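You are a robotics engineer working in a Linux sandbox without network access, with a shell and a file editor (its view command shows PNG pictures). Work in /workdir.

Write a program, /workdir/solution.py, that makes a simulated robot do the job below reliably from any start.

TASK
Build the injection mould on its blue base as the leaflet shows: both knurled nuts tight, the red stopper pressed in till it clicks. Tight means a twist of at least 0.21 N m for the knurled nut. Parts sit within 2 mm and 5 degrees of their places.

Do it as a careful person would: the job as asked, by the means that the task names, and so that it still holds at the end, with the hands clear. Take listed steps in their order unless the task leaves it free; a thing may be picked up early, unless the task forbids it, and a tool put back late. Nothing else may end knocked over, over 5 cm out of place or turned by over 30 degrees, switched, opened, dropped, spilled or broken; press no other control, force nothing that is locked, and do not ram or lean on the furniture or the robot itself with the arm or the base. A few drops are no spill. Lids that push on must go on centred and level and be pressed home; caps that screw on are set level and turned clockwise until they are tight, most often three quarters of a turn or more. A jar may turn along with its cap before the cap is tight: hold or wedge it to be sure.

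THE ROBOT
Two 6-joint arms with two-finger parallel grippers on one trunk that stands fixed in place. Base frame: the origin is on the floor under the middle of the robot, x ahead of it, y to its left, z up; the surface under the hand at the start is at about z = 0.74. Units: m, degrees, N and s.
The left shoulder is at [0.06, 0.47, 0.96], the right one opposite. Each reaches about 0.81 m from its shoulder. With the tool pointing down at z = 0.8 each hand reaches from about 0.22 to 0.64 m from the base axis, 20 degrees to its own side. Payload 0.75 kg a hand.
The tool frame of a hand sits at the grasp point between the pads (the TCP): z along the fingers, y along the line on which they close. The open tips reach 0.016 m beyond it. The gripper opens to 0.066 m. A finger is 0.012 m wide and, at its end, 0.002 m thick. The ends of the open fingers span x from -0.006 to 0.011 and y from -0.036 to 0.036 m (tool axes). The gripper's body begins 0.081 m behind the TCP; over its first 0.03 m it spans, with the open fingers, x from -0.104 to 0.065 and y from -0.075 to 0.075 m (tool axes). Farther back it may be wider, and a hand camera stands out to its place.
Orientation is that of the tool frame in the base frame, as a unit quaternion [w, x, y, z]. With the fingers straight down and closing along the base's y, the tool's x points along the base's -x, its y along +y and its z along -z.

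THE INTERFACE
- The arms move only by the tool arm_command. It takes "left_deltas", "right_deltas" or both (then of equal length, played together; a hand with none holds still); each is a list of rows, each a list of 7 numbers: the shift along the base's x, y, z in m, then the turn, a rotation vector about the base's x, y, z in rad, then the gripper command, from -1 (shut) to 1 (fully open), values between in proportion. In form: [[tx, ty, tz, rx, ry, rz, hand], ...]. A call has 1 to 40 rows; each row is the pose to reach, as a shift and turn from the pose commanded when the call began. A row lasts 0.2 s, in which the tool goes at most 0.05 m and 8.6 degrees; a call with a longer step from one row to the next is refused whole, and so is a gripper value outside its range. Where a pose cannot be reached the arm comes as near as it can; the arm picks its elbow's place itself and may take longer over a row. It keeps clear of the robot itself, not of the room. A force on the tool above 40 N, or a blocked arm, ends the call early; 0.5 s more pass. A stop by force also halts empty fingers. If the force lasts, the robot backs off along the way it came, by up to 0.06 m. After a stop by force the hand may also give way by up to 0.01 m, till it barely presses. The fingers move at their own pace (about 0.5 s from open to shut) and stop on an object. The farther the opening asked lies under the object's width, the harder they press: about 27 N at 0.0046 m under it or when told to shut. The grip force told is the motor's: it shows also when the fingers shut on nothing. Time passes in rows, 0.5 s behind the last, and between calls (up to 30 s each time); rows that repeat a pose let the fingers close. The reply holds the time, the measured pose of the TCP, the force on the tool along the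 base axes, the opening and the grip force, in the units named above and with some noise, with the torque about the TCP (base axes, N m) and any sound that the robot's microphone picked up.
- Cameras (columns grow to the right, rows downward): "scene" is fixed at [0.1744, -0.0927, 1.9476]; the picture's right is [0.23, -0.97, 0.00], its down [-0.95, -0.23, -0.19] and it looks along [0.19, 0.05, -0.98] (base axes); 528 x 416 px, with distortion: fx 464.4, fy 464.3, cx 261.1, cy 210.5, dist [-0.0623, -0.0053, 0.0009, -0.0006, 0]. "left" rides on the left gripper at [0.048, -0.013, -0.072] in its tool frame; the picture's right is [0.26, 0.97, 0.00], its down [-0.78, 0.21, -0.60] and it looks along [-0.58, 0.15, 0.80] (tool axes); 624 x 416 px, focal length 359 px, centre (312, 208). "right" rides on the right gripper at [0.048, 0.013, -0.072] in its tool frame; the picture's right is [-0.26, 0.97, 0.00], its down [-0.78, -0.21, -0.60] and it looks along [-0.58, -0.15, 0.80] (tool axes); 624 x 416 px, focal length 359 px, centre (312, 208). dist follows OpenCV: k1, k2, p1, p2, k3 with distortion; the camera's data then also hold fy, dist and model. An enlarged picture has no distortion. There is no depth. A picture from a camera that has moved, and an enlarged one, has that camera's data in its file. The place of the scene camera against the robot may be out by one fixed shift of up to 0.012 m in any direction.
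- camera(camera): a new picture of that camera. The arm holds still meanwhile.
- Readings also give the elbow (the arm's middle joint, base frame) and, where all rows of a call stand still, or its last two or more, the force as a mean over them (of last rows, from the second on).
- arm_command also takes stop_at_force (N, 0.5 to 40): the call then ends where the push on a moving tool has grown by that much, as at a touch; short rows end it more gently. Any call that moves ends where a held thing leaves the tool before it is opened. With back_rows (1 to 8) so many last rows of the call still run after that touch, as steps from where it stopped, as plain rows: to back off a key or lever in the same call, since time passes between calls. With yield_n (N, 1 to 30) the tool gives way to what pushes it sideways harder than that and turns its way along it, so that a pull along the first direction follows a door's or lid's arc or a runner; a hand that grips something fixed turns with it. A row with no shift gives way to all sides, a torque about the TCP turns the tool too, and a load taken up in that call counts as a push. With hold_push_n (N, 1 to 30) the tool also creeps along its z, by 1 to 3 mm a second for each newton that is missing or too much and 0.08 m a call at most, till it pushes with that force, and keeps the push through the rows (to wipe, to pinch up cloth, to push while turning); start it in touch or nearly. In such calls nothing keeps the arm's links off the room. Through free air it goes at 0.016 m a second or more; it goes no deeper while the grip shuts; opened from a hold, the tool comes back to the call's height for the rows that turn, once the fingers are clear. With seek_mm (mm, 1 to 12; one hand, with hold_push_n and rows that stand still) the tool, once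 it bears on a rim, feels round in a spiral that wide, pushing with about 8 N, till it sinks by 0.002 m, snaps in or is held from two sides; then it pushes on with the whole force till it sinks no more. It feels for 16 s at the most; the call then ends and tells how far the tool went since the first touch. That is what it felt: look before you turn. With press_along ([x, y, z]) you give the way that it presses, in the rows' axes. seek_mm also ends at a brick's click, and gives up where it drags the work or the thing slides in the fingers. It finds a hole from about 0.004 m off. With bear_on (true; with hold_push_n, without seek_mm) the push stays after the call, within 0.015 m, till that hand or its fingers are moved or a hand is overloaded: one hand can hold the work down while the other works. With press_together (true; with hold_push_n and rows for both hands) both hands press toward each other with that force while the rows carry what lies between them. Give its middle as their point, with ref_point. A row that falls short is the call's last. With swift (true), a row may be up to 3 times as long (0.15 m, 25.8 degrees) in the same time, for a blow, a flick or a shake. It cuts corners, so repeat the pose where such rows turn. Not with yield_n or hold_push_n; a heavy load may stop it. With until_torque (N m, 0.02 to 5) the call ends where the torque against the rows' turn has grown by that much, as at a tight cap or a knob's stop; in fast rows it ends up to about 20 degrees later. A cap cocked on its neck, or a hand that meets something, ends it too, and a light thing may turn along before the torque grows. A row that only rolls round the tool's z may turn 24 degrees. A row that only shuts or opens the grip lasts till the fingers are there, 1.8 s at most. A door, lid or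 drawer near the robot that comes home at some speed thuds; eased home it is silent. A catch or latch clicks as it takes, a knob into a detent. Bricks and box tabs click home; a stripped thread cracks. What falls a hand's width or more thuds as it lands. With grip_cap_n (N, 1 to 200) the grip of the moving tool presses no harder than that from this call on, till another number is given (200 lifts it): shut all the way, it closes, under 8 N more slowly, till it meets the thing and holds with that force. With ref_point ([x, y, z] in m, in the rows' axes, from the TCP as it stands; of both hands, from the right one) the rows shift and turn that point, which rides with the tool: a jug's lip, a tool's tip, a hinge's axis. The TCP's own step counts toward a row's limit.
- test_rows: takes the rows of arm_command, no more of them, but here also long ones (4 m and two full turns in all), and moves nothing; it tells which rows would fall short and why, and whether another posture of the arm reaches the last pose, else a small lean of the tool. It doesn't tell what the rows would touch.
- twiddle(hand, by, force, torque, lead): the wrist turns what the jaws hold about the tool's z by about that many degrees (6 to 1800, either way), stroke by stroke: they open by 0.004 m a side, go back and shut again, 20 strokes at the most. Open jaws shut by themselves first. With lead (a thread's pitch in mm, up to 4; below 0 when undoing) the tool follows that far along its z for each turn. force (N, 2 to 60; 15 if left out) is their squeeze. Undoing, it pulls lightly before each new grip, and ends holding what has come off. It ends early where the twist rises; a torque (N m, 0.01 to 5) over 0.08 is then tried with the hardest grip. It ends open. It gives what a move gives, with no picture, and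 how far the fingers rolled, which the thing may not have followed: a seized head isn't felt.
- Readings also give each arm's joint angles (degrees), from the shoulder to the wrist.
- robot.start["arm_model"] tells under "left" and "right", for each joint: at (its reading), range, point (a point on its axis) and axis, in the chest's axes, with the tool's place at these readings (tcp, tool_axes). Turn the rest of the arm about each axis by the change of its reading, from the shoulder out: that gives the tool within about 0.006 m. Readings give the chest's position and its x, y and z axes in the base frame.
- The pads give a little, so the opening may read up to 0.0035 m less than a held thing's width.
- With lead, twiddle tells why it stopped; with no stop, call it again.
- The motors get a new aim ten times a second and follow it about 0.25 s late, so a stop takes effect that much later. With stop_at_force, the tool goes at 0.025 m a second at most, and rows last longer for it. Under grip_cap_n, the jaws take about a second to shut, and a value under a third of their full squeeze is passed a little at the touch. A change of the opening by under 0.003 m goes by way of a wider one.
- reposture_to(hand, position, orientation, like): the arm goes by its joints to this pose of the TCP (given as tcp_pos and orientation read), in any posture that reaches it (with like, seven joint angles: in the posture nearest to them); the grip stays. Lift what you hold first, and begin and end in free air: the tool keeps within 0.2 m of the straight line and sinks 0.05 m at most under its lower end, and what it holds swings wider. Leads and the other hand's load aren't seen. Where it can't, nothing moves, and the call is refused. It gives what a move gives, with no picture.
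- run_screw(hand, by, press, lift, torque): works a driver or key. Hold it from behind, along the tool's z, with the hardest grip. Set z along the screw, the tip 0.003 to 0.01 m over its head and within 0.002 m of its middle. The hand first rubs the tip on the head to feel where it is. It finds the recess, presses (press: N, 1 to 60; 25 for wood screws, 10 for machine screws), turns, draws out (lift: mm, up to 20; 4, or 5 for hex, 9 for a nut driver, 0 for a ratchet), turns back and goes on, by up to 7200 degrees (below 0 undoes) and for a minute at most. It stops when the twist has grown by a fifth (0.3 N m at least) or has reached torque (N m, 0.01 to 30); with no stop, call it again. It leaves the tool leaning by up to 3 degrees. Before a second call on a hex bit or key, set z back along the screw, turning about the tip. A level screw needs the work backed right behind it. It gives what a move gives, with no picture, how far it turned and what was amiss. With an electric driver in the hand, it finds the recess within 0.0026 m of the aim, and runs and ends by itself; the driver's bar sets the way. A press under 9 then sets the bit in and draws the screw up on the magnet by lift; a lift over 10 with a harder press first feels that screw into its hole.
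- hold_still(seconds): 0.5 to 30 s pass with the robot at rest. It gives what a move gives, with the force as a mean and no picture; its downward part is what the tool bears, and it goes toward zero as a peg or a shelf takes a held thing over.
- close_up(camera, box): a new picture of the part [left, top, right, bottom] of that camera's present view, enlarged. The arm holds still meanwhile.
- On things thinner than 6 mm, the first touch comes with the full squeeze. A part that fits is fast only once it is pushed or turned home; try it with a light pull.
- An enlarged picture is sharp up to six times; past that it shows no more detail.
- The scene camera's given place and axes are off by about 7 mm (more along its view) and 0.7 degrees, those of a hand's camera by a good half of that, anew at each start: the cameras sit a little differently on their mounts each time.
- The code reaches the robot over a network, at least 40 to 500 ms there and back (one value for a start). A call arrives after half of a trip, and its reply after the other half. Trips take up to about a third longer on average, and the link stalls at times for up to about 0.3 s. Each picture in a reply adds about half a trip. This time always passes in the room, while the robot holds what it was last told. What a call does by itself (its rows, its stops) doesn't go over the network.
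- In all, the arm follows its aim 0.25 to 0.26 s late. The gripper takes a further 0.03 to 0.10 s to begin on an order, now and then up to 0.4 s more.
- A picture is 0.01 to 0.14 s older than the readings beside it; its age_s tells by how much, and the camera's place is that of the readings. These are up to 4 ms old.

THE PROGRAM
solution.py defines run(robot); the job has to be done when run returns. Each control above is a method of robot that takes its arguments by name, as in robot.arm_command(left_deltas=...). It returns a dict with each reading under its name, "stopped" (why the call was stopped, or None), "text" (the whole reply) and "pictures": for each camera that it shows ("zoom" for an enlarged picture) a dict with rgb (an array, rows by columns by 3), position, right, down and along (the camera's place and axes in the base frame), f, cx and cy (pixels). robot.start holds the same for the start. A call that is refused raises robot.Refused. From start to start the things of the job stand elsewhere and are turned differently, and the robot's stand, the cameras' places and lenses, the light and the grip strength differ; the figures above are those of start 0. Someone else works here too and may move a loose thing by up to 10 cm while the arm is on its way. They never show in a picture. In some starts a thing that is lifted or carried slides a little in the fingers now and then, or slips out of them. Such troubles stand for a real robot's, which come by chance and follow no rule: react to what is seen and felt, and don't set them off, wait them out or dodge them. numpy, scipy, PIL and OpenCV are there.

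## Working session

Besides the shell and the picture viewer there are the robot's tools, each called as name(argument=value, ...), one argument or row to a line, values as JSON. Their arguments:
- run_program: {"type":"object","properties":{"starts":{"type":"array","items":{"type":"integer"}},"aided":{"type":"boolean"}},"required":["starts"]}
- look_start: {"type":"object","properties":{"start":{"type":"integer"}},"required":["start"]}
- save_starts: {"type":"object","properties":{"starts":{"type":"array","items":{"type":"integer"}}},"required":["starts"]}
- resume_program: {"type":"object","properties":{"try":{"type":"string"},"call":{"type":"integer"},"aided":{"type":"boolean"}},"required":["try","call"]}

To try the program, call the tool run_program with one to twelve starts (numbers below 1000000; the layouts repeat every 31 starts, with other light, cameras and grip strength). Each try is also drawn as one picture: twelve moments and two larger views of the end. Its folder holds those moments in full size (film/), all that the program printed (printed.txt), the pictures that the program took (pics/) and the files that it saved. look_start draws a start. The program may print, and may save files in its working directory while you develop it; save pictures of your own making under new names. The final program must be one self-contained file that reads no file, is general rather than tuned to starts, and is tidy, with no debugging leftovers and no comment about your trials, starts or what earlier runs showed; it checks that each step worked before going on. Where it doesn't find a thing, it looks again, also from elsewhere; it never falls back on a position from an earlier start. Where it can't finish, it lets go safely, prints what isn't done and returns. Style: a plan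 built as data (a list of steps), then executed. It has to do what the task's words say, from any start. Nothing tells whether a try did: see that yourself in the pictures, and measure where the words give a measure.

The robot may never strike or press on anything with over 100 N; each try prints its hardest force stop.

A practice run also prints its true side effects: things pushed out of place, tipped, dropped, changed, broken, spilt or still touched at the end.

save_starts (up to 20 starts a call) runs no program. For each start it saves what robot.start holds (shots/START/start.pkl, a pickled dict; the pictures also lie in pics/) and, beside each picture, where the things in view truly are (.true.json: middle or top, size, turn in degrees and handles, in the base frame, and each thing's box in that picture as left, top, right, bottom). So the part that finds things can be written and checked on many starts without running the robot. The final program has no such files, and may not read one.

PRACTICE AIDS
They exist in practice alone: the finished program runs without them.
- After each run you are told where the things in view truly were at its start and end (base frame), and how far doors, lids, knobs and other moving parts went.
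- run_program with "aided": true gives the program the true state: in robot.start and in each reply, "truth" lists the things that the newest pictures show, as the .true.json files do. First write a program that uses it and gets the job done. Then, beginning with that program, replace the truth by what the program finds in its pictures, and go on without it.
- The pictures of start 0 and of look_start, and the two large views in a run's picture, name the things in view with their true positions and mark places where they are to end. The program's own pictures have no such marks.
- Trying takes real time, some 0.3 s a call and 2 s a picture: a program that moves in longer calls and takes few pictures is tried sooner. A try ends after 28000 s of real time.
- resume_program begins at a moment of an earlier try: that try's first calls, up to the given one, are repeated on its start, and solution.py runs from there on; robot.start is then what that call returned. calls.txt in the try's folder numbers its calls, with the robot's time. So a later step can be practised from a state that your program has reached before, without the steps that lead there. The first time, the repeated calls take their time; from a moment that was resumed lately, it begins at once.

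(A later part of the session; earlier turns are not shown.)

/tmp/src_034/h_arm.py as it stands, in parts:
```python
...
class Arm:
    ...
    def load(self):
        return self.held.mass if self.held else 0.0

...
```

run_program(
  starts=[2019,2028,2032,2035,2036,2039,2040,2041,2042,2043,2044,2045],
  aided=false,
)

```text
start 2019: the program ran to its end; ended at 1240 s after 638 calls; force stops 0; side effects: none; picture: runs/034_start2019/film.png
truly, at the start (base frame, m): mould base middle [0.539, -0.133, 0.803], turned -106.0 degrees; ejector plate middle [0.435, 0.085, 0.753], turned -90.0 degrees; retainer plate middle [0.435, 0.22, 0.752], turned -90.0 degrees; core plate middle [0.645, 0.1, 0.756], turned -90.0 degrees; cavity plate middle [0.373, -0.305, 0.758], turned 74.0 degrees; top plate middle [0.645, -0.35, 0.754], turned -90.0 degrees; spacer block middle [0.516, 0.04, 0.769], turned 180.0 degrees; ejector pin middle [0.51, 0.245, 0.779], turned -90.0 degrees; return spring middle [0.726, 0.347, 0.751], turned -105.0 degrees; core insert middle [0.459, 0.306, 0.752], turned 97.0 degrees; guide bush middle [0.385, -0.568, 0.749], turned 0.0 degrees; spacer block middle [0.395, -0.036, 0.753], turned 82.0 degrees; ejector pin middle [0.51, 0.185, 0.779], turned -90.0 degrees; return spring middle [0.589, 0.009, 0.759], turned 104.0 degrees; core insert middle [0.65, 0.226, 0.757], turned -68.0 degrees; guide bush middle [0.341, -0.476, 0.755], turned 64.0 degrees
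truly, at the end (base frame, m): mould base middle [0.396, -0.123, 0.803], turned -100.0 degrees; ejector plate middle [0.396, -0.122, 0.763], turned -100.0 degrees; retainer plate middle [0.396, -0.122, 0.772], turned 80.0 degrees; core plate middle [0.396, -0.123, 0.809], turned -100.0 degrees; cavity plate middle [0.397, -0.123, 0.827], turned -100.0 degrees; top plate middle [0.397, -0.123, 0.843], turned 80.0 degrees; spacer block middle [0.406, -0.066, 0.779], turned 80.0 degrees; ejector pin middle [0.399, -0.106, 0.795], turned -131.0 degrees; core insert middle [0.4, -0.106, 0.818], turned -90.0 degrees; spacer block middle [0.386, -0.18, 0.779], turned 80.0 degrees; ejector pin middle [0.393, -0.14, 0.795], turned -132.0 degrees; core insert middle [0.393, -0.14, 0.818], turned -104.0 degrees; sprue bush middle [0.396, -0.123, 0.847], turned 71.0 degrees; locating ring middle [0.396, -0.123, 0.854], turned 88.0 degrees; knurled nut middle [0.406, -0.066, 0.856], turned -63.0 degrees; knurled nut middle [0.387, -0.18, 0.856], turned 160.0 degrees
The mould is built.

start 2028: the program ran to its end; ended at 1400 s after 736 calls; force stops 0; side effects: none; picture: runs/034_start2028/film.png
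truly, at the start (base frame, m): mould base middle [0.519, -0.031, 0.803], turned -86.0 degrees; ejector plate middle [0.385, 0.185, 0.753], turned -90.0 degrees; retainer plate middle [0.385, 0.32, 0.752], turned -90.0 degrees; core plate middle [0.595, 0.2, 0.756], turned -90.0 degrees; cavity plate middle [0.39, -0.25, 0.758], turned -90.0 degrees; top plate middle [0.684, -0.315, 0.752], turned 151.0 degrees; spacer block middle [0.311, 0.044, 0.761], turned 89.0 degrees; return spring middle [0.347, 0.389, 0.759], turned 77.0 degrees; core insert middle [0.641, 0.317, 0.757], turned -71.0 degrees; guide bush middle [0.531, -0.484, 0.755], turned -156.0 degrees; spacer block middle [0.488, 0.145, 0.769], turned -90.0 degrees; ejector pin middle [0.46, 0.285, 0.779], turned -90.0 degrees; return spring middle [0.343, 0.09, 0.746], turned -180.0 degrees; core insert middle [0.497, 0.085, 0.75], turned 177.0 degrees; guide bush middle [0.422, 0.031, 0.755], turned -52.0 degrees; sprue bush middle [0.52, -0.355, 0.764], turned -72.0 degrees
truly, at the end (base frame, m): mould base middle [0.342, 0.004, 0.803], turned -89.0 degrees; ejector plate middle [0.342, 0.004, 0.763], turned -89.0 degrees; retainer plate middle [0.342, 0.003, 0.772], turned 91.0 degrees; core plate middle [0.342, 0.003, 0.809], turned -89.0 degrees; cavity plate middle [0.342, 0.003, 0.827], turned -89.0 degrees; top plate middle [0.342, 0.004, 0.843], turned -89.0 degrees; spacer block middle [0.341, 0.062, 0.779], turned 91.0 degrees; spacer block middle [0.343, -0.054, 0.779], turned -89.0 degrees; sprue bush middle [0.342, 0.004, 0.847], turned -17.0 degrees; locating ring middle [0.343, 0.004, 0.854], turned 97.0 degrees; knurled nut middle [0.341, 0.062, 0.856], turned -26.0 degrees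; knurled nut middle [0.343, -0.054, 0.856], turned -104.0 degrees; dust stopper middle [0.342, 0.004, 0.866], turned 123.0 degrees; cavity parts board middle [0.485, -0.3, 0.75], turned -90.0 degrees; ejector parts board middle [0.485, 0.25, 0.75], turned -90.0 degrees
Trouble: the guide bush is not where it was
Trouble: the arm was stopped: stopped in row 12 (left hand): the held thing left the tool; the commanded pose is now the measured one
Trouble: the cavity plate does not sit right
The mould is built.

start 2032: the program ran to its end; ended at 1350 s after 644 calls; force stops 0; side effects: none; picture: runs/034_start2032/film.png
truly, at the start (base frame, m): mould base middle [0.438, -0.136, 0.803], turned -90.0 degrees; ejector plate middle [0.335, 0.085, 0.753], turned -90.0 degrees; retainer plate middle [0.335, 0.22, 0.752], turned -90.0 degrees; core plate middle [0.545, 0.1, 0.756], turned -90.0 degrees; cavity plate middle [0.335, -0.415, 0.758], turned -4.0 degrees; top plate middle [0.545, -0.35, 0.754], turned -90.0 degrees; spacer block middle [0.301, -0.088, 0.761], turned 65.0 degrees; ejector pin middle [0.41, 0.245, 0.779], turned -90.0 degrees; return spring middle [0.314, 0.313, 0.751], turned 85.0 degrees; core insert middle [0.49, 0.068, 0.757], turned 4.0 degrees; guide bush middle [0.461, -0.484, 0.763], turned -114.0 degrees; spacer block middle [0.439, 0.016, 0.769], turned 117.0 degrees; ejector pin middle [0.41, 0.185, 0.779], turned -90.0 degrees; return spring middle [0.63, 0.234, 0.751], turned 147.0 degrees; core insert middle [0.381, 0.322, 0.749], turned 130.0 degrees; guide bush middle [0.346, -0.554, 0.755], turned 125.0 degrees
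truly, at the end (base frame, m): mould base middle [0.292, -0.155, 0.803], turned -94.0 degrees; ejector plate middle [0.291, -0.155, 0.763], turned 86.0 degrees; retainer plate middle [0.291, -0.156, 0.772], turned -94.0 degrees; core plate middle [0.292, -0.155, 0.809], turned -94.0 degrees; cavity plate middle [0.292, -0.155, 0.827], turned 86.0 degrees; top plate middle [0.291, -0.155, 0.843], turned -94.0 degrees; spacer block middle [0.288, -0.213, 0.779], turned -94.0 degrees; ejector pin middle [0.292, -0.138, 0.795], turned -109.0 degrees; core insert middle [0.29, -0.172, 0.818], turned -41.0 degrees; spacer block middle [0.296, -0.097, 0.779], turned 85.0 degrees; ejector pin middle [0.29, -0.172, 0.795], turned -153.0 degrees; core insert middle [0.293, -0.138, 0.818], turned -130.0 degrees; sprue bush middle [0.291, -0.155, 0.847], turned 133.0 degrees; locating ring middle [0.291, -0.154, 0.854], turned -5.0 degrees; knurled nut middle [0.287, -0.213, 0.856], turned 59.0 degrees; knurled nut middle [0.296, -0.097, 0.856], turned 150.0 degrees
The mould is built.

start 2035: the program ran to its end; ended at 1306 s after 668 calls; force stops 0; side effects: none; picture: runs/034_start2035/film.png
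truly, at the start (base frame, m): mould base middle [0.568, -0.082, 0.803], turned -87.0 degrees; ejector plate middle [0.443, 0.049, 0.752], turned -127.0 degrees; retainer plate middle [0.435, 0.27, 0.752], turned -90.0 degrees; core plate middle [0.645, 0.15, 0.756], turned -90.0 degrees; cavity plate middle [0.454, -0.406, 0.758], turned 21.0 degrees; top plate middle [0.645, -0.3, 0.754], turned -90.0 degrees; spacer block middle [0.538, 0.16, 0.769], turned -90.0 degrees; ejector pin middle [0.51, 0.295, 0.779], turned -90.0 degrees; return spring middle [0.445, -0.026, 0.751], turned 68.0 degrees; core insert middle [0.741, 0.297, 0.749], turned 143.0 degrees; guide bush middle [0.375, -0.307, 0.763], turned -56.0 degrees; spacer block middle [0.579, 0.089, 0.769], turned 3.0 degrees; ejector pin middle [0.51, 0.235, 0.779], turned -90.0 degrees; return spring middle [0.544, 0.072, 0.759], turned -72.0 degrees; core insert middle [0.41, 0.373, 0.749], turned 6.0 degrees; guide bush middle [0.71, -0.38, 0.755], turned 76.0 degrees
truly, at the end (base frame, m): mould base middle [0.39, -0.104, 0.803], turned -92.0 degrees; top plate middle [0.389, -0.104, 0.843], turned -92.0 degrees; spacer block middle [0.388, -0.161, 0.779], turned -91.0 degrees; sprue bush middle [0.39, -0.103, 0.847], turned -70.0 degrees; locating ring middle [0.39, -0.103, 0.854], turned -132.0 degrees; knurled nut middle [0.388, -0.162, 0.856], turned 100.0 degrees; knurled nut middle [0.392, -0.046, 0.856], turned 176.0 degrees; dust stopper middle [0.39, -0.103, 0.866], turned -43.0 degrees; cavity parts board middle [0.535, -0.35, 0.75], turned -90.0 degrees
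The mould is built.

start 2036: the program ran to its end; ended at 1373 s after 637 calls; force stops 0; side effects: none; picture: runs/034_start2036/film.png
truly, at the start (base frame, m): mould base middle [0.461, 0.006, 0.803], turned -87.0 degrees; ejector plate middle [0.303, 0.18, 0.753], turned 16.0 degrees; retainer plate middle [0.335, 0.37, 0.752], turned -90.0 degrees; core plate middle [0.545, 0.25, 0.756], turned -90.0 degrees; cavity plate middle [0.34, -0.2, 0.758], turned -90.0 degrees; top plate middle [0.545, -0.2, 0.754], turned -90.0 degrees; spacer block middle [0.467, 0.168, 0.769], turned -39.0 degrees; ejector pin middle [0.41, 0.395, 0.779], turned -90.0 degrees; return spring middle [0.673, 0.373, 0.751], turned -92.0 degrees; core insert middle [0.649, 0.466, 0.749], turned -129.0 degrees; guide bush middle [0.559, -0.328, 0.763], turned 7.0 degrees; spacer block middle [0.365, 0.475, 0.761], turned -101.0 degrees; ejector pin middle [0.41, 0.335, 0.779], turned -90.0 degrees; return spring middle [0.33, 0.111, 0.751], turned -164.0 degrees; core insert middle [0.623, 0.374, 0.75], turned 98.0 degrees; guide bush middle [0.619, -0.273, 0.755], turned -83.0 degrees
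truly, at the end (base frame, m): mould base middle [0.285, 0.035, 0.803], turned -88.0 degrees; ejector plate middle [0.285, 0.035, 0.763], turned -88.0 degrees; retainer plate middle [0.285, 0.035, 0.772], turned -88.0 degrees; core plate middle [0.285, 0.035, 0.809], turned -88.0 degrees; cavity plate middle [0.285, 0.035, 0.827], turned -88.0 degrees; top plate middle [0.285, 0.034, 0.843], turned -88.0 degrees; spacer block middle [0.287, -0.023, 0.779], turned -87.0 degrees; spacer block middle [0.283, 0.093, 0.779], turned 92.0 degrees; sprue bush middle [0.285, 0.034, 0.847], turned 50.0 degrees; locating ring middle [0.285, 0.035, 0.854], turned -62.0 degrees; knurled nut middle [0.283, 0.093, 0.856], turned -42.0 degrees; knurled nut middle [0.287, -0.023, 0.856], turned 102.0 degrees; dust stopper middle [0.285, 0.034, 0.866], turned 96.0 degrees; ejector parts board middle [0.435, 0.3, 0.75], turned -90.0 degrees; cavity parts board middle [0.435, -0.25, 0.75], turned -90.0 degrees
Trouble: the ejector pin has turned in the fingers
The mould is built.

start 2039: the program ran to its end; ended at 2647 s after 1302 calls; force stops 0; side effects: none; picture: runs/034_start2039/film.png
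truly, at the start (base frame, m): mould base middle [0.508, 0.088, 0.803], turned -82.0 degrees; ejector plate middle [0.385, 0.285, 0.753], turned -90.0 degrees; retainer plate middle [0.385, 0.42, 0.752], turned -90.0 degrees; core plate middle [0.595, 0.3, 0.756], turned -90.0 degrees; cavity plate middle [0.316, -0.112, 0.757], turned 92.0 degrees; top plate middle [0.595, -0.15, 0.754], turned -90.0 degrees; spacer block middle [0.41, 0.152, 0.761], turned 15.0 degrees; ejector pin middle [0.46, 0.445, 0.779], turned -90.0 degrees; return spring middle [0.609, 0.401, 0.759], turned -62.0 degrees; core insert middle [0.437, 0.559, 0.749], turned 22.0 degrees; guide bush middle [0.532, -0.278, 0.763], turned 17.0 degrees; spacer block middle [0.343, 0.072, 0.761], turned 97.0 degrees; ejector pin middle [0.46, 0.385, 0.779], turned -90.0 degrees; return spring middle [0.436, 0.257, 0.759], turned 63.0 degrees; core insert middle [0.507, 0.542, 0.749], turned -68.0 degrees; guide bush middle [0.555, -0.369, 0.749], turned 2.0 degrees
truly, at the end (base frame, m): mould base middle [0.341, 0.064, 0.803], turned -89.0 degrees; cavity plate middle [0.341, 0.064, 0.827], turned 92.0 degrees; top plate middle [0.341, 0.063, 0.843], turned -88.0 degrees; guide bush middle [0.343, 0.005, 0.832], turned 58.0 degrees; spacer block middle [0.34, 0.122, 0.779], turned -89.0 degrees; guide bush middle [0.34, 0.121, 0.832], turned 120.0 degrees; sprue bush middle [0.405, -0.254, 0.764], turned 23.0 degrees; locating ring middle [0.659, -0.113, 0.751], turned 0.0 degrees; knurled nut middle [0.668, -0.218, 0.747], turned -59.0 degrees; knurled nut middle [0.306, -0.211, 0.747], turned 90.0 degrees; dust stopper middle [0.401, -0.392, 0.749], turned 126.0 degrees; ejector parts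 board middle [0.485, 0.35, 0.75], turned -90.0 degrees
Trouble: the spacer block is not where it was
Trouble: the ejector plate lies badly in the fingers
Trouble: the cavity plate has moved
Trouble: the cavity plate does not sit right
Trouble: the top plate does not sit right
Trouble: the top plate was not found
Trouble: the top plate was not found
Trouble: the top plate was not found
Trouble: the top plate was not found
Trouble: the top plate was not found
Trouble: the arm was stopped: a pose was out of reach
Trouble: the arm was stopped: a pose was out of reach
Trouble: the arm was stopped: a pose was out of reach
Trouble: the arm was stopped: a pose was out of reach
Trouble: the top plate was not found
Trouble: the top plate was not found
Trouble: the top plate was not found
Trouble: the top plate was not found
Trouble: the arm was stopped: a pose was out of reach
Trouble: the arm was stopped: a pose was out of reach
Trouble: the arm was stopped: a pose was out of reach
Trouble: the arm was stopped: a pose was out of reach
Trouble: the top plate was not found
Trouble: the top plate was not found
Trouble: the top plate was not found
Trouble: the top plate was not found
Trouble: the arm was stopped: a pose was out of reach
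Trouble: the arm was stopped: a pose was out of reach
Trouble: the arm was stopped: a pose was out of reach
Trouble: the arm was stopped: a pose was out of reach
Trouble: the top plate was not found
Trouble: the top plate was not found
Trouble: the top plate was not found
Not done: put the top plate on the bushes
Not done: screw the first knurled nut tight
Not done: screw the second knurled nut tight
Not done: put the sprue bush into the top plate
Not done: put the locating ring round the sprue bush
Not done: press the stopper in till it clicks

start 2040: the program ran to its end; ended at 1160 s after 598 calls; force stops 0; side effects: none; picture: runs/034_start2040/film.png
truly, at the start (base frame, m): mould base middle [0.486, -0.057, 0.803], turned -91.0 degrees; ejector plate middle [0.363, 0.032, 0.75], turned -139.0 degrees; retainer plate middle [0.407, 0.373, 0.749], turned 166.0 degrees; core plate middle [0.595, 0.15, 0.756], turned -90.0 degrees; cavity plate middle [0.39, -0.3, 0.758], turned -90.0 degrees; top plate middle [0.595, -0.3, 0.754], turned -90.0 degrees; spacer block middle [0.716, 0.268, 0.761], turned -103.0 degrees; ejector pin middle [0.46, 0.295, 0.779], turned -90.0 degrees; return spring middle [0.57, 0.245, 0.759], turned 122.0 degrees; core insert middle [0.418, 0.106, 0.757], turned -97.0 degrees; guide bush middle [0.597, -0.426, 0.763], turned 0.0 degrees; spacer block middle [0.488, 0.095, 0.769], turned -90.0 degrees; ejector pin middle [0.46, 0.235, 0.779], turned -90.0 degrees; return spring middle [0.536, 0.18, 0.759], turned 167.0 degrees; core insert middle [0.491, 0.373, 0.749], turned 83.0 degrees; guide bush middle [0.72, -0.367, 0.755], turned -108.0 degrees
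truly, at the end (base frame, m): mould base middle [0.337, -0.103, 0.803], turned -92.0 degrees; ejector plate middle [0.337, -0.102, 0.763], turned -92.0 degrees; retainer plate middle [0.338, -0.103, 0.772], turned -92.0 degrees; core plate middle [0.338, -0.103, 0.809], turned -92.0 degrees; cavity plate middle [0.337, -0.103, 0.827], turned -93.0 degrees; top plate middle [0.338, -0.103, 0.843], turned -92.0 degrees; spacer block middle [0.34, -0.044, 0.779], turned -92.0 degrees; ejector pin middle [0.338, -0.086, 0.795], turned 164.0 degrees; core insert middle [0.337, -0.12, 0.818], turned -159.0 degrees; spacer block middle [0.335, -0.16, 0.779], turned -93.0 degrees; ejector pin middle [0.337, -0.12, 0.795], turned -167.0 degrees; core insert middle [0.339, -0.086, 0.818], turned -167.0 degrees; sprue bush middle [0.338, -0.103, 0.847], turned -156.0 degrees; locating ring middle [0.338, -0.103, 0.854], turned 149.0 degrees; knurled nut middle [0.335, -0.161, 0.856], turned 42.0 degrees; knurled nut middle [0.34, -0.045, 0.856], turned 68.0 degrees
The mould is built.

start 2041: the program ran to its end; ended at 1196 s after 649 calls; force stops 0; side effects: none; picture: runs/034_start2041/film.png
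truly, at the start (base frame, m): mould base middle [0.547, 0.014, 0.803], turned -105.0 degrees; ejector plate middle [0.397, 0.159, 0.753], turned 78.0 degrees; retainer plate middle [0.435, 0.37, 0.752], turned -90.0 degrees; core plate middle [0.645, 0.25, 0.756], turned -90.0 degrees; cavity plate middle [0.41, -0.253, 0.758], turned 160.0 degrees; top plate middle [0.645, -0.2, 0.754], turned -90.0 degrees; spacer block middle [0.538, 0.26, 0.769], turned -90.0 degrees; ejector pin middle [0.51, 0.395, 0.779], turned -90.0 degrees; return spring middle [0.668, 0.371, 0.759], turned -104.0 degrees; core insert middle [0.631, 0.355, 0.757], turned -55.0 degrees; guide bush middle [0.354, -0.368, 0.755], turned 149.0 degrees; spacer block middle [0.556, 0.159, 0.769], turned -88.0 degrees; ejector pin middle [0.51, 0.335, 0.779], turned -90.0 degrees; return spring middle [0.475, 0.159, 0.759], turned -5.0 degrees; core insert middle [0.522, 0.5, 0.749], turned -166.0 degrees; guide bush middle [0.432, -0.438, 0.755], turned -26.0 degrees
truly, at the end (base frame, m): mould base middle [0.391, 0.034, 0.803], turned -89.0 degrees; core plate middle [0.391, 0.034, 0.809], turned -89.0 degrees; cavity plate middle [0.391, 0.034, 0.827], turned -89.0 degrees; top plate middle [0.391, 0.034, 0.843], turned -89.0 degrees; spacer block middle [0.39, 0.092, 0.779], turned -89.0 degrees; sprue bush middle [0.391, 0.034, 0.847], turned -32.0 degrees; locating ring middle [0.391, 0.035, 0.854], turned 62.0 degrees; knurled nut middle [0.392, -0.024, 0.856], turned 96.0 degrees; knurled nut middle [0.39, 0.092, 0.856], turned 24.0 degrees; dust stopper middle [0.391, 0.034, 0.866], turned 65.0 degrees; ejector parts board middle [0.535, 0.3, 0.75], turned -90.0 degrees
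The mould is built.

start 2042: the program ran to its end; ended at 1405 s after 664 calls; force stops 0; side effects: none; picture: runs/034_start2042/film.png
truly, at the start (base frame, m): mould base middle [0.523, 0.015, 0.803], turned -87.0 degrees; ejector plate middle [0.435, 0.235, 0.753], turned -90.0 degrees; retainer plate middle [0.435, 0.37, 0.752], turned -90.0 degrees; core plate middle [0.645, 0.25, 0.756], turned -90.0 degrees; cavity plate middle [0.423, -0.257, 0.758], turned 10.0 degrees; top plate middle [0.705, -0.366, 0.753], turned 94.0 degrees; spacer block middle [0.538, 0.26, 0.769], turned -90.0 degrees; ejector pin middle [0.51, 0.395, 0.779], turned -90.0 degrees; return spring middle [0.44, 0.169, 0.759], turned 93.0 degrees; core insert middle [0.637, 0.35, 0.757], turned -147.0 degrees; guide bush middle [0.391, 0.023, 0.755], turned 28.0 degrees; spacer block middle [0.513, 0.175, 0.769], turned -127.0 degrees; ejector pin middle [0.51, 0.335, 0.779], turned -90.0 degrees; return spring middle [0.76, 0.392, 0.751], turned 117.0 degrees; core insert middle [0.498, 0.469, 0.749], turned 91.0 degrees; guide bush middle [0.479, -0.432, 0.755], turned 70.0 degrees
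truly, at the end (base frame, m): mould base middle [0.389, 0.042, 0.803], turned -87.0 degrees; core plate middle [0.389, 0.042, 0.809], turned -87.0 degrees; cavity plate middle [0.389, 0.043, 0.827], turned -87.0 degrees; top plate middle [0.389, 0.042, 0.843], turned 93.0 degrees; spacer block middle [0.386, 0.101, 0.779], turned -87.0 degrees; spacer block middle [0.392, -0.016, 0.779], turned 93.0 degrees; sprue bush middle [0.389, 0.043, 0.847], turned 159.0 degrees; locating ring middle [0.389, 0.043, 0.854], turned 40.0 degrees; knurled nut middle [0.392, -0.016, 0.856], turned 97.0 degrees; knurled nut middle [0.386, 0.1, 0.856], turned -107.0 degrees; dust stopper middle [0.389, 0.043, 0.866], turned -171.0 degrees; ejector parts board middle [0.535, 0.3, 0.75], turned -90.0 degrees; cavity parts board middle [0.535, -0.25, 0.75], turned -90.0 degrees
Trouble: the cavity plate does not sit right
Trouble: the knurled nut has turned in the fingers
The mould is built.

start 2043: the program ran to its end; ended at 1335 s after 705 calls; force stops 0; side effects: none; picture: runs/034_start2043/film.png
truly, at the start (base frame, m): mould base middle [0.566, 0.091, 0.803], turned -83.0 degrees; ejector plate middle [0.407, 0.222, 0.753], turned -86.0 degrees; retainer plate middle [0.435, 0.42, 0.752], turned -90.0 degrees; core plate middle [0.645, 0.3, 0.756], turned -90.0 degrees; cavity plate middle [0.44, -0.15, 0.758], turned -90.0 degrees; top plate middle [0.678, -0.197, 0.754], turned 172.0 degrees; spacer block middle [0.375, 0.085, 0.761], turned 53.0 degrees; ejector pin middle [0.51, 0.445, 0.779], turned -90.0 degrees; return spring middle [0.491, 0.519, 0.746], turned -178.0 degrees; core insert middle [0.382, 0.517, 0.749], turned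 26.0 degrees; guide bush middle [0.36, -0.013, 0.755], turned 150.0 degrees; spacer block middle [0.561, 0.216, 0.769], turned -93.0 degrees; ejector pin middle [0.51, 0.385, 0.779], turned -90.0 degrees; return spring middle [0.463, 0.163, 0.751], turned 64.0 degrees; core insert middle [0.731, 0.459, 0.749], turned 90.0 degrees; guide bush middle [0.502, -0.18, 0.763], turned -169.0 degrees
truly, at the end (base frame, m): mould base middle [0.388, 0.045, 0.803], turned -91.0 degrees; ejector plate middle [0.388, 0.046, 0.763], turned 89.0 degrees; core plate middle [0.388, 0.045, 0.809], turned -91.0 degrees; cavity plate middle [0.388, 0.045, 0.827], turned -91.0 degrees; top plate middle [0.388, 0.045, 0.843], turned -91.0 degrees; spacer block middle [0.386, -0.012, 0.779], turned -91.0 degrees; sprue bush middle [0.388, 0.045, 0.847], turned 23.0 degrees; locating ring middle [0.388, 0.045, 0.854], turned 121.0 degrees; knurled nut middle [0.389, 0.103, 0.856], turned -57.0 degrees; knurled nut middle [0.387, -0.013, 0.856], turned -159.0 degrees; dust stopper middle [0.388, 0.045, 0.866], turned 134.0 degrees; ejector parts board middle [0.535, 0.35, 0.75], turned -90.0 degrees
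Trouble: the spacer block is not where it was
Trouble: the arm was stopped: stopped in row 8 (left hand): the held thing left the tool; the commanded pose is now the measured one
Trouble: the knurled nut has turned in the fingers
The mould is built.

start 2044: the program ran to its end; ended at 1140 s after 584 calls; force stops 0; side effects: none; picture: runs/034_start2044/film.png
truly, at the start (base frame, m): mould base middle [0.494, 0.067, 0.803], turned -77.0 degrees; ejector plate middle [0.393, 0.217, 0.753], turned -14.0 degrees; retainer plate middle [0.385, 0.42, 0.752], turned -90.0 degrees; core plate middle [0.595, 0.3, 0.756], turned -90.0 degrees; cavity plate middle [0.39, -0.15, 0.758], turned -90.0 degrees; top plate middle [0.595, -0.15, 0.754], turned -90.0 degrees; spacer block middle [0.691, 0.469, 0.761], turned 2.0 degrees; ejector pin middle [0.46, 0.445, 0.779], turned -90.0 degrees; return spring middle [0.542, 0.331, 0.759], turned -156.0 degrees; core insert middle [0.5, 0.558, 0.749], turned -31.0 degrees; guide bush middle [0.685, -0.213, 0.755], turned 10.0 degrees; spacer block middle [0.488, 0.245, 0.769], turned -90.0 degrees; ejector pin middle [0.46, 0.385, 0.779], turned -90.0 degrees; return spring middle [0.561, 0.396, 0.759], turned 98.0 degrees; core insert middle [0.623, 0.407, 0.757], turned 24.0 degrees; guide bush middle [0.341, 0.082, 0.755], turned 29.0 degrees
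truly, at the end (base frame, m): mould base middle [0.342, 0.045, 0.803], turned -89.0 degrees; core plate middle [0.342, 0.045, 0.809], turned -89.0 degrees; cavity plate middle [0.342, 0.045, 0.827], turned -88.0 degrees; top plate middle [0.341, 0.046, 0.843], turned -89.0 degrees; spacer block middle [0.34, 0.103, 0.779], turned -89.0 degrees; sprue bush middle [0.342, 0.045, 0.847], turned -168.0 degrees; locating ring middle [0.342, 0.046, 0.854], turned 16.0 degrees; knurled nut middle [0.34, 0.103, 0.856], turned 67.0 degrees; knurled nut middle [0.343, -0.013, 0.856], turned -62.0 degrees; dust stopper middle [0.342, 0.045, 0.866], turned -164.0 degrees; ejector parts board middle [0.485, 0.35, 0.75], turned -90.0 degrees
The mould is built.

start 2045: the program ran to its end; ended at 1254 s after 662 calls; force stops 0; side effects: none; picture: runs/034_start2045/film.png
truly, at the start (base frame, m): mould base middle [0.565, 0.023, 0.803], turned -90.0 degrees; ejector plate middle [0.369, 0.018, 0.745], turned 86.0 degrees; retainer plate middle [0.435, 0.37, 0.752], turned -90.0 degrees; core plate middle [0.645, 0.25, 0.756], turned -90.0 degrees; cavity plate middle [0.44, -0.2, 0.758], turned -90.0 degrees; top plate middle [0.66, -0.231, 0.754], turned 174.0 degrees; spacer block middle [0.372, 0.116, 0.761], turned -88.0 degrees; ejector pin middle [0.51, 0.395, 0.779], turned -90.0 degrees; return spring middle [0.433, 0.462, 0.746], turned -176.0 degrees; core insert middle [0.642, 0.346, 0.757], turned -170.0 degrees; guide bush middle [0.613, -0.43, 0.755], turned -42.0 degrees; spacer block middle [0.476, 0.137, 0.766], turned 178.0 degrees; ejector pin middle [0.51, 0.335, 0.779], turned -90.0 degrees; return spring middle [0.677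, 0.369, 0.759], turned -19.0 degrees; core insert middle [0.724, 0.379, 0.749], turned 164.0 degrees; guide bush middle [0.361, -0.059, 0.755], turned -159.0 degrees
truly, at the end (base frame, m): mould base middle [0.391, 0.043, 0.803], turned -88.0 degrees; ejector plate middle [0.391, 0.044, 0.763], turned 92.0 degrees; retainer plate middle [0.391, 0.044, 0.772], turned -88.0 degrees; core plate middle [0.391, 0.043, 0.809], turned -88.0 degrees; cavity plate middle [0.392, 0.043, 0.827], turned -88.0 degrees; top plate middle [0.392, 0.044, 0.843], turned -88.0 degrees; spacer block middle [0.393, -0.015, 0.779], turned -88.0 degrees; spacer block middle [0.389, 0.102, 0.779], turned 92.0 degrees; sprue bush middle [0.392, 0.044, 0.847], turned 28.0 degrees; locating ring middle [0.392, 0.044, 0.854], turned 16.0 degrees; knurled nut middle [0.393, -0.015, 0.856], turned 21.0 degrees; knurled nut middle [0.389, 0.101, 0.856], turned 53.0 degrees; dust stopper middle [0.392, 0.044, 0.866], turned -61.0 degrees; ejector parts board middle [0.535, 0.3, 0.75], turned -90.0 degrees
Trouble: the spacer block is not where it was
Trouble: the dust stopper is not where it was
The mould is built.
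```

```bash
cd /workdir && python3 - <<'EOF'
import glob,json,cv2,numpy as np
d='runs/034_start2039'
calls=[l.split() for l in open(d+'/calls.txt')]
cam=[c for c in calls if c[-1] in('camera','close_up')]
fs=sorted([f for f in glob.glob(d+'/pics/*.png') if '/000_' not in f],key=lambda f:int(f.split('/')[-1].split('_')[0]))
print(len(cam),len(fs))
for c,f in list(zip(cam,fs))[108:140]:
    j=json.load(open(f[:-3]+'json'));print(c[0],c[1],f.split('/')[-1],np.round(j['position'],3))
ims=[cv2.imread(f'runs/034_start{s}/film.png')[600:] for s in(2019,2032,2040)]
cv2.imwrite('/tmp/ends.png',np.vstack(ims))
EOF
```

```text
489 489
404 839.3 452_left.png [0.324 0.11  0.948]
408 845.5 456_left.png [0.326 0.109 0.908]
411 849.2 459_left.png [0.325 0.108 0.912]
412 849.6 460_left.png [0.325 0.108 0.912]
421 861.7 469_left.png [0.316 0.136 0.97 ]
424 872.5 473_right.png [ 0.485 -0.292  0.889]
430 884.7 479_zoom.png [ 0.317 -0.042  1.   ]
431 885.2 480_right.png [ 0.317 -0.042  1.   ]
440 902.9 489_right.png [ 0.319 -0.04   0.964]
443 912.4 492_right.png [ 0.577 -0.404  0.888]
449 926.3 499_zoom.png [ 0.269 -0.03   0.93 ]
450 926.9 500_right.png [ 0.269 -0.03   0.93 ]
457 941.0 507_zoom.png [0.271 0.069 0.886]
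458 941.6 508_right.png [0.271 0.069 0.887]
462 949.0 512_zoom.png [0.272 0.07  0.878]
463 949.6 513_right.png [0.272 0.07  0.878]
467 956.4 517_zoom.png [0.273 0.07  0.868]
468 956.9 518_right.png [0.273 0.07  0.868]
472 962.8 522_right.png [0.274 0.071 0.892]
475 970.0 526_right.png [ 0.591 -0.243  0.834]
480 981.2 531_right.png [ 0.438 -0.034  0.939]
481 981.5 532_right.png [ 0.438 -0.034  0.939]
490 999.3 541_right.png [ 0.336 -0.059  0.942]
492 1001.5 543_right.png [ 0.358 -0.053  0.946]
495 1011.4 546_left.png [0.236 0.155 1.038]
497 1015.9 548_left.png [ 0.224 -0.008  1.042]
499 1024.3 551_left.png [0.4   0.186 1.037]
502 1036.3 554_right.png [ 0.355 -0.422  0.953]
505 1045.7 557_left.png [0.304 0.396 1.114]
507 1048.8 559_left.png [0.303 0.219 1.116]
509 1052.5 561_left.png [0.332 0.081 1.117]
511 1055.1 563_left.png [0.261 0.03  1.112]
```

View /tmp/ends.png

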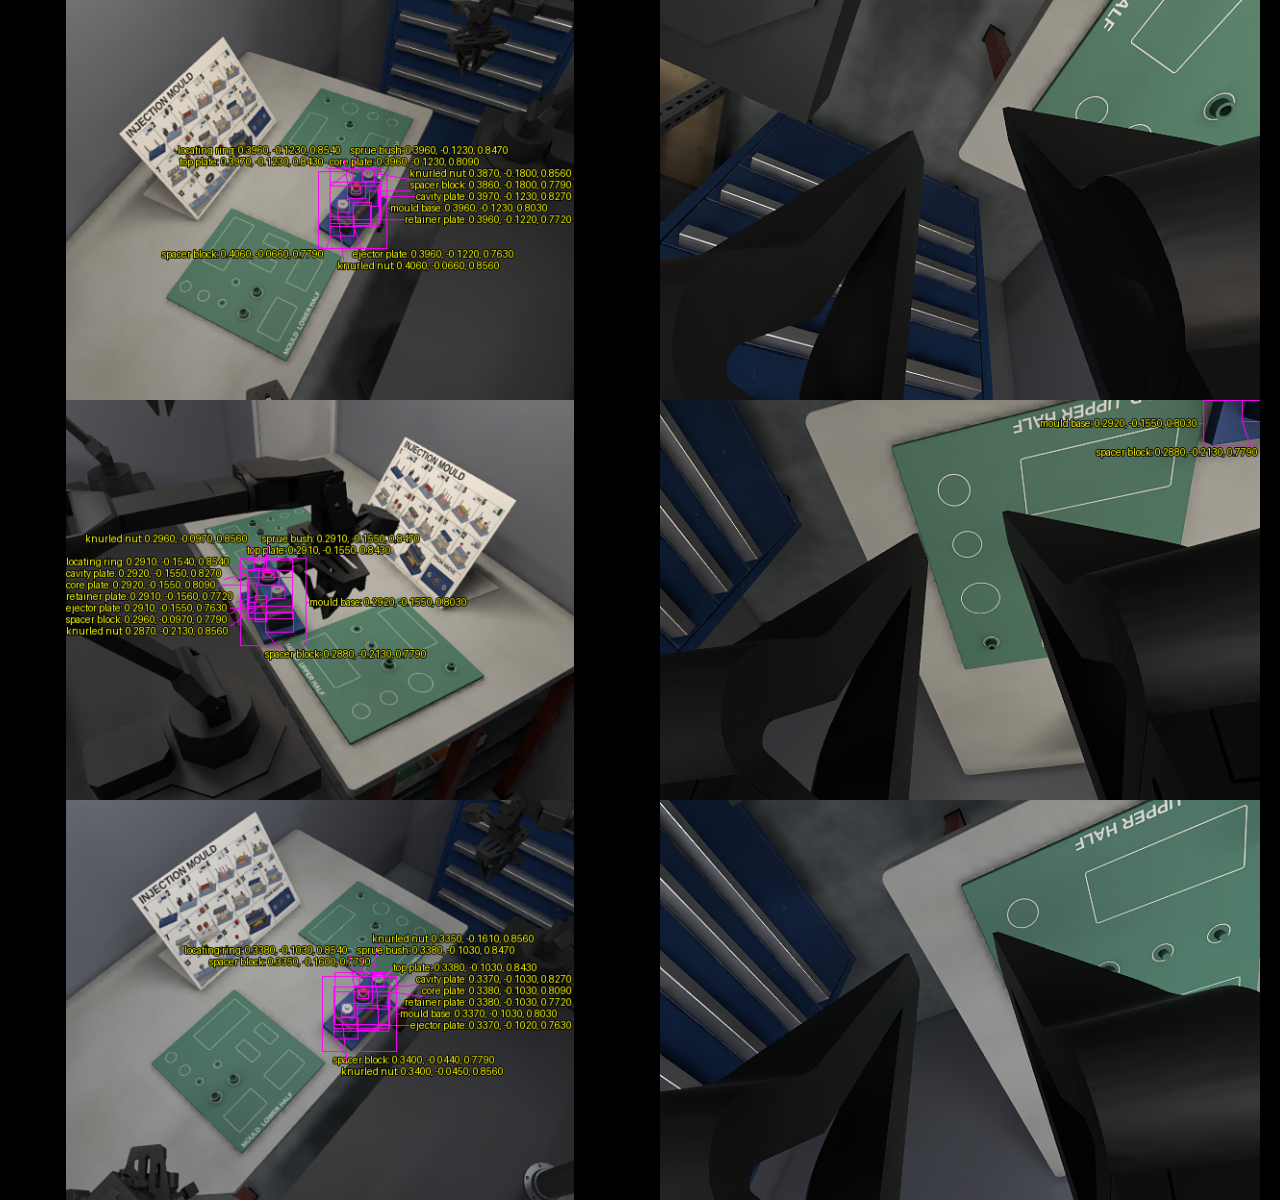

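```bash
cd /workdir && python3 - <<'EOF'
import cv2,numpy as np
d='runs/034_start2039/pics/'
I=[cv2.imread(d+n+'.png') for n in('541_right','543_right','546_left','548_left','551_left','554_right')]
cv2.imwrite('/tmp/m.png',np.vstack([np.hstack(I[k:k+2]) for k in(0,2,4)]))
EOF
grep -h "seated top plate" runs/03[123]_*/notes.txt runs/02[89]_*/notes.txt | awk '{print $7}' | sort -n | tr '\n' ' '; sed -n '76,175p' src/g_find.py
```

```text
0.67 0.74 0.74 0.75 0.75 0.76 0.76 0.76 0.77 0.78 0.78 0.78 0.79 0.79 0.79 0.79 0.79 0.79 0.80 0.80 0.80 0.80 0.80 0.80 0.80 0.80 0.81 0.81 0.81 0.81 0.81 0.81 0.82 0.82 0.82 0.82 0.82 0.82 0.82 0.83 0.83 0.83 0.83 0.83 0.83 0.83 0.83 0.83 0.84 0.84 0.84 0.84 

class Search:
    """Looks through some views for parts, other than the things that are known already."""

    def __init__(self, views, bench, floors, known, decoys=()):
        self.views, self.bench, self.screens, self.decoys = views, bench, [], decoys
        self.open = [view.free.copy() for view in views]
        local = np.stack(np.mgrid[-0.23:0.34:0.002, -0.52:0.68:0.002, 0:1], -1)[:, :, 0]
        self.allowed = inland(local) > -0.003
        self.floor = carry(bench, local)
        self.floor[..., 2] = Relief(floors).under(self.floor)
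        self.floors = floors
        for shape, frame in known:
            self.explain(shape, frame)

    def explain(self, shape, frame):
        self.screens.append((shape, frame))
        for view, mask in zip(self.views, self.open):
            mask[cv2.dilate(view.silhouette(shape, frame), np.ones((5, 5), np.uint8)) > 0] = 0

    def share(self, kind, height, lowest=TABLE):
        """For each place on the floor, the share of the views that show the part's paint at that height over it."""
        points = np.maximum(self.floor, (-9, -9, lowest)) + Z * height
        votes, seen = np.zeros((2, *points.shape[:2]), np.float32)
        for view, mask in zip(self.views, self.open):
            pixels = view.pixels(points)
            valid = view.holds(pixels) * view.sample(mask, pixels)
            votes += valid * view.sample(painted(view, kind), pixels)
            seen += valid
        return votes / (seen + 0.5)

    def peaks(self, merit, radius, count, weights=None):
        """The places of most merit, each moved to the middle of the weights within the radius."""
        merit = merit * self.allowed
        for _ in range(count):
            best = np.unravel_index(merit.argmax(), merit.shape)
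            if merit[best] < 0.06:
                return
            place = self.floor[best]
            for _ in range(3):
                near = np.linalg.norm((self.floor - place)[..., :2], axis=2) < radius
                place = place if weights is None else np.average(self.floor[near], 0, weights[near] + 1e-6)
                merit[near] = 0
            yield place

    def candidates(self, kind, count):
        """The places where the views agree most on a patch of the part's paint."""
        if kind is PIN:
            low, high = self.share(kind, 0.0045), self.share(kind, kind.size[2])
            lying = np.maximum(streaks(low), streaks(self.share(kind, 0.0045, TABLE + TRAY[2] * MM)))
            return interleaved([self.peaks(lying, 0.02, count + 2), self.peaks(np.minimum(blobs(low, 0.012), 2 * blobs(high, 0.006)), 0.02, count - 2)])
        heights = (0.014, 0.03) if kind in (NUT, SPRUE) else (min(0.7 * kind.size[2], 0.018),)
        shares = [self.allowed * self.share(kind, height) for height in heights]
        return interleaved([self.peaks(blobs(share, kind.size[:2].min()), 0.6 * kind.size.max(), count, share ** 2) for share in shares])

    def best_at(self, kind, place):
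        """The merit and pose of the likeliest way in which the part lies about that place."""
        views = clearest(self.views, self.open, place + 0.01 * Z, kind.size.max() / 2)
        screens = nearby(self.screens, place, kind.size.max() / 2 + 0.07)
        if not views:
            return 0.0, None
        merit, frame = likeliest_pose(kind, place, views, Relief(self.floors + screens), screens + nearby(self.floors[1:], place, 0.1))
        doubts = sum(norm(frame[:3, 3] - decoy) < 0.015 for decoy in self.decoys) + int(inland(carry(inv(self.bench), frame[:3, 3])) < 0.002)
        return merit * 0.6 ** doubts, frame

    def find(self, kinds, least):
        """A pose for as many of the kinds as can be made out with at least that merit, with the kind and the merit of each."""
        found, wanted = [], sorted(kinds, key=KINDS.index)
        while wanted:
            rivals = [kind for kind in wanted if kind.paint == wanted[0].paint and kind.size.max() > 0.8 * wanted[0].size.max()]
            wanted = [kind for kind in wanted if kind not in rivals]
            options = []
            for place in self.candidates(rivals[0], len(rivals) + 4):
                options += [(*self.best_at(kind, place), kind) for kind in dict.fromkeys(rivals)]
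                if len(distinct(options, rivals, SURE)) == len(rivals):
                    break
            for merit, frame, kind in distinct(options, rivals, least):
                found.append((kind, frame, merit))
                self.explain(kind.shape, frame)
        return found


SURE, LIKELY, FAINT = 0.55, 0.32, 0.17


def nearby(things, place, radius):
    return [(shape, frame) for shape, frame in things
            if ((carry(frame, np.vstack(shape.solids())) - place) @ spokes(16).T).min(0).max() < radius]


def interleaved(sources):
    """The places from each source in turn, leaving out those that came up before."""
    given = []
    for place in itertools.chain(*itertools.zip_longest(*sources)):
        if place is not None and all(norm(place - other) > 0.005 for other in given):
            given.append(place)
            yield place
```

View /tmp/m.png

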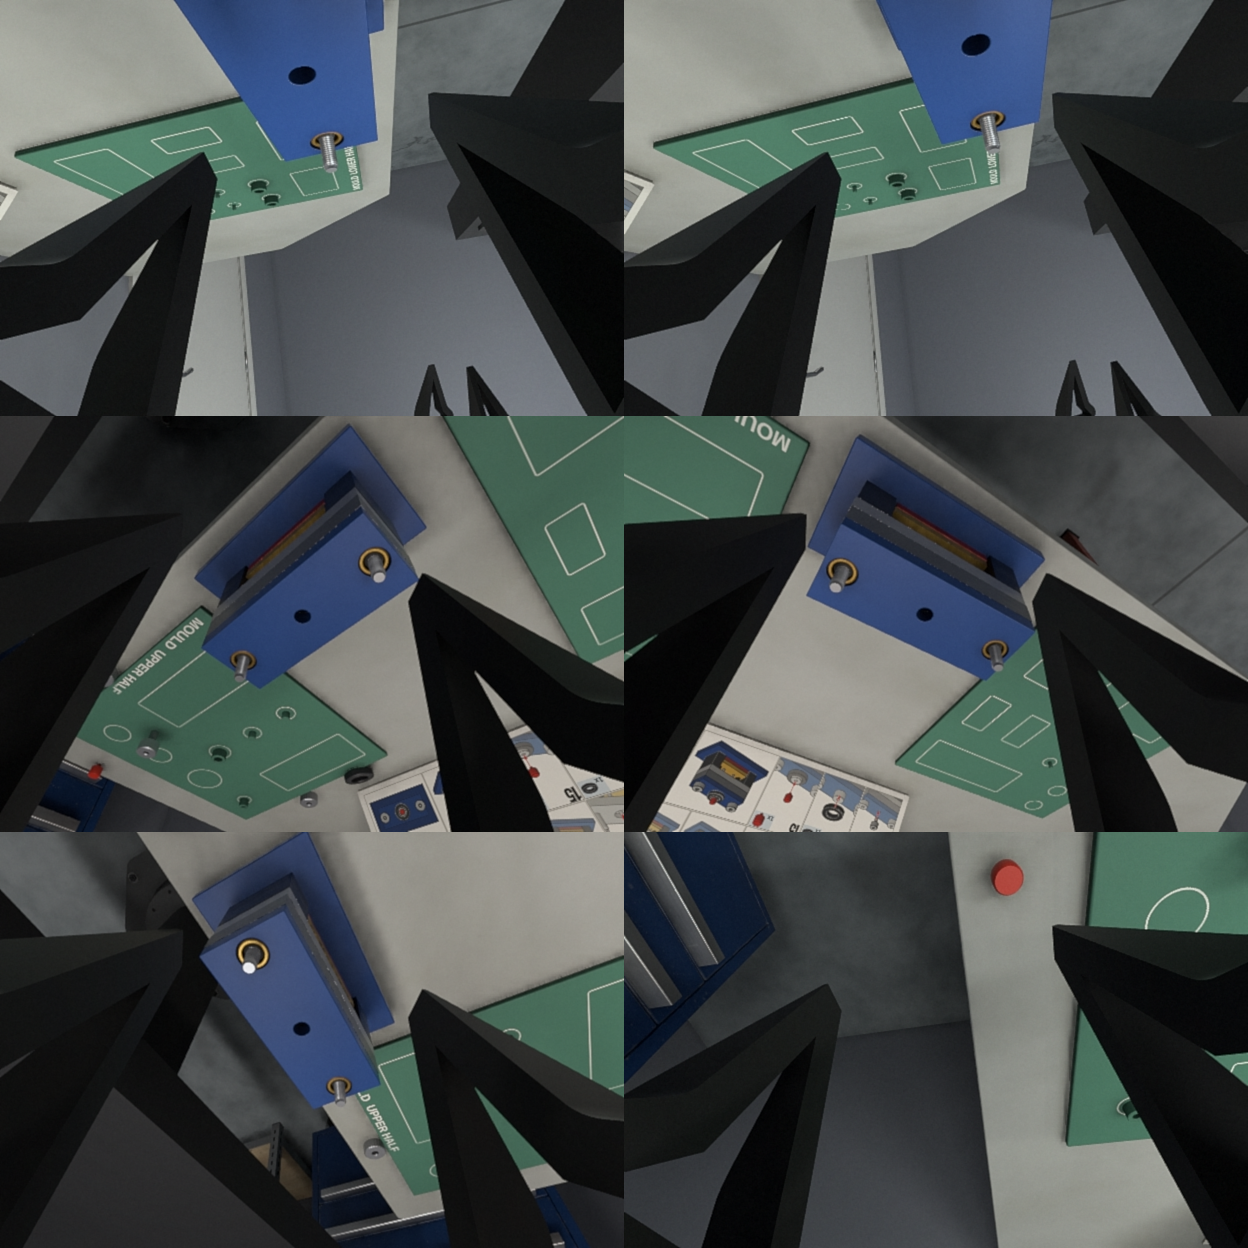

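```bash
cd /workdir && md5sum solution.py /tmp/final_034.py runs/034_start2045/solution.py && python3 -m py_compile solution.py && grep -c -E "note\(|truth|open\(" solution.py; tail -qn1 runs/034_*/printed.txt | sort | uniq -c
```

```text
66ce0fd12a07b5c8a3e9600e66c8faaa  solution.py
66ce0fd12a07b5c8a3e9600e66c8faaa  /tmp/final_034.py
66ce0fd12a07b5c8a3e9600e66c8faaa  runs/034_start2045/solution.py
0
      1 Not done: press the stopper in till it clicks
     11 The mould is built.
```

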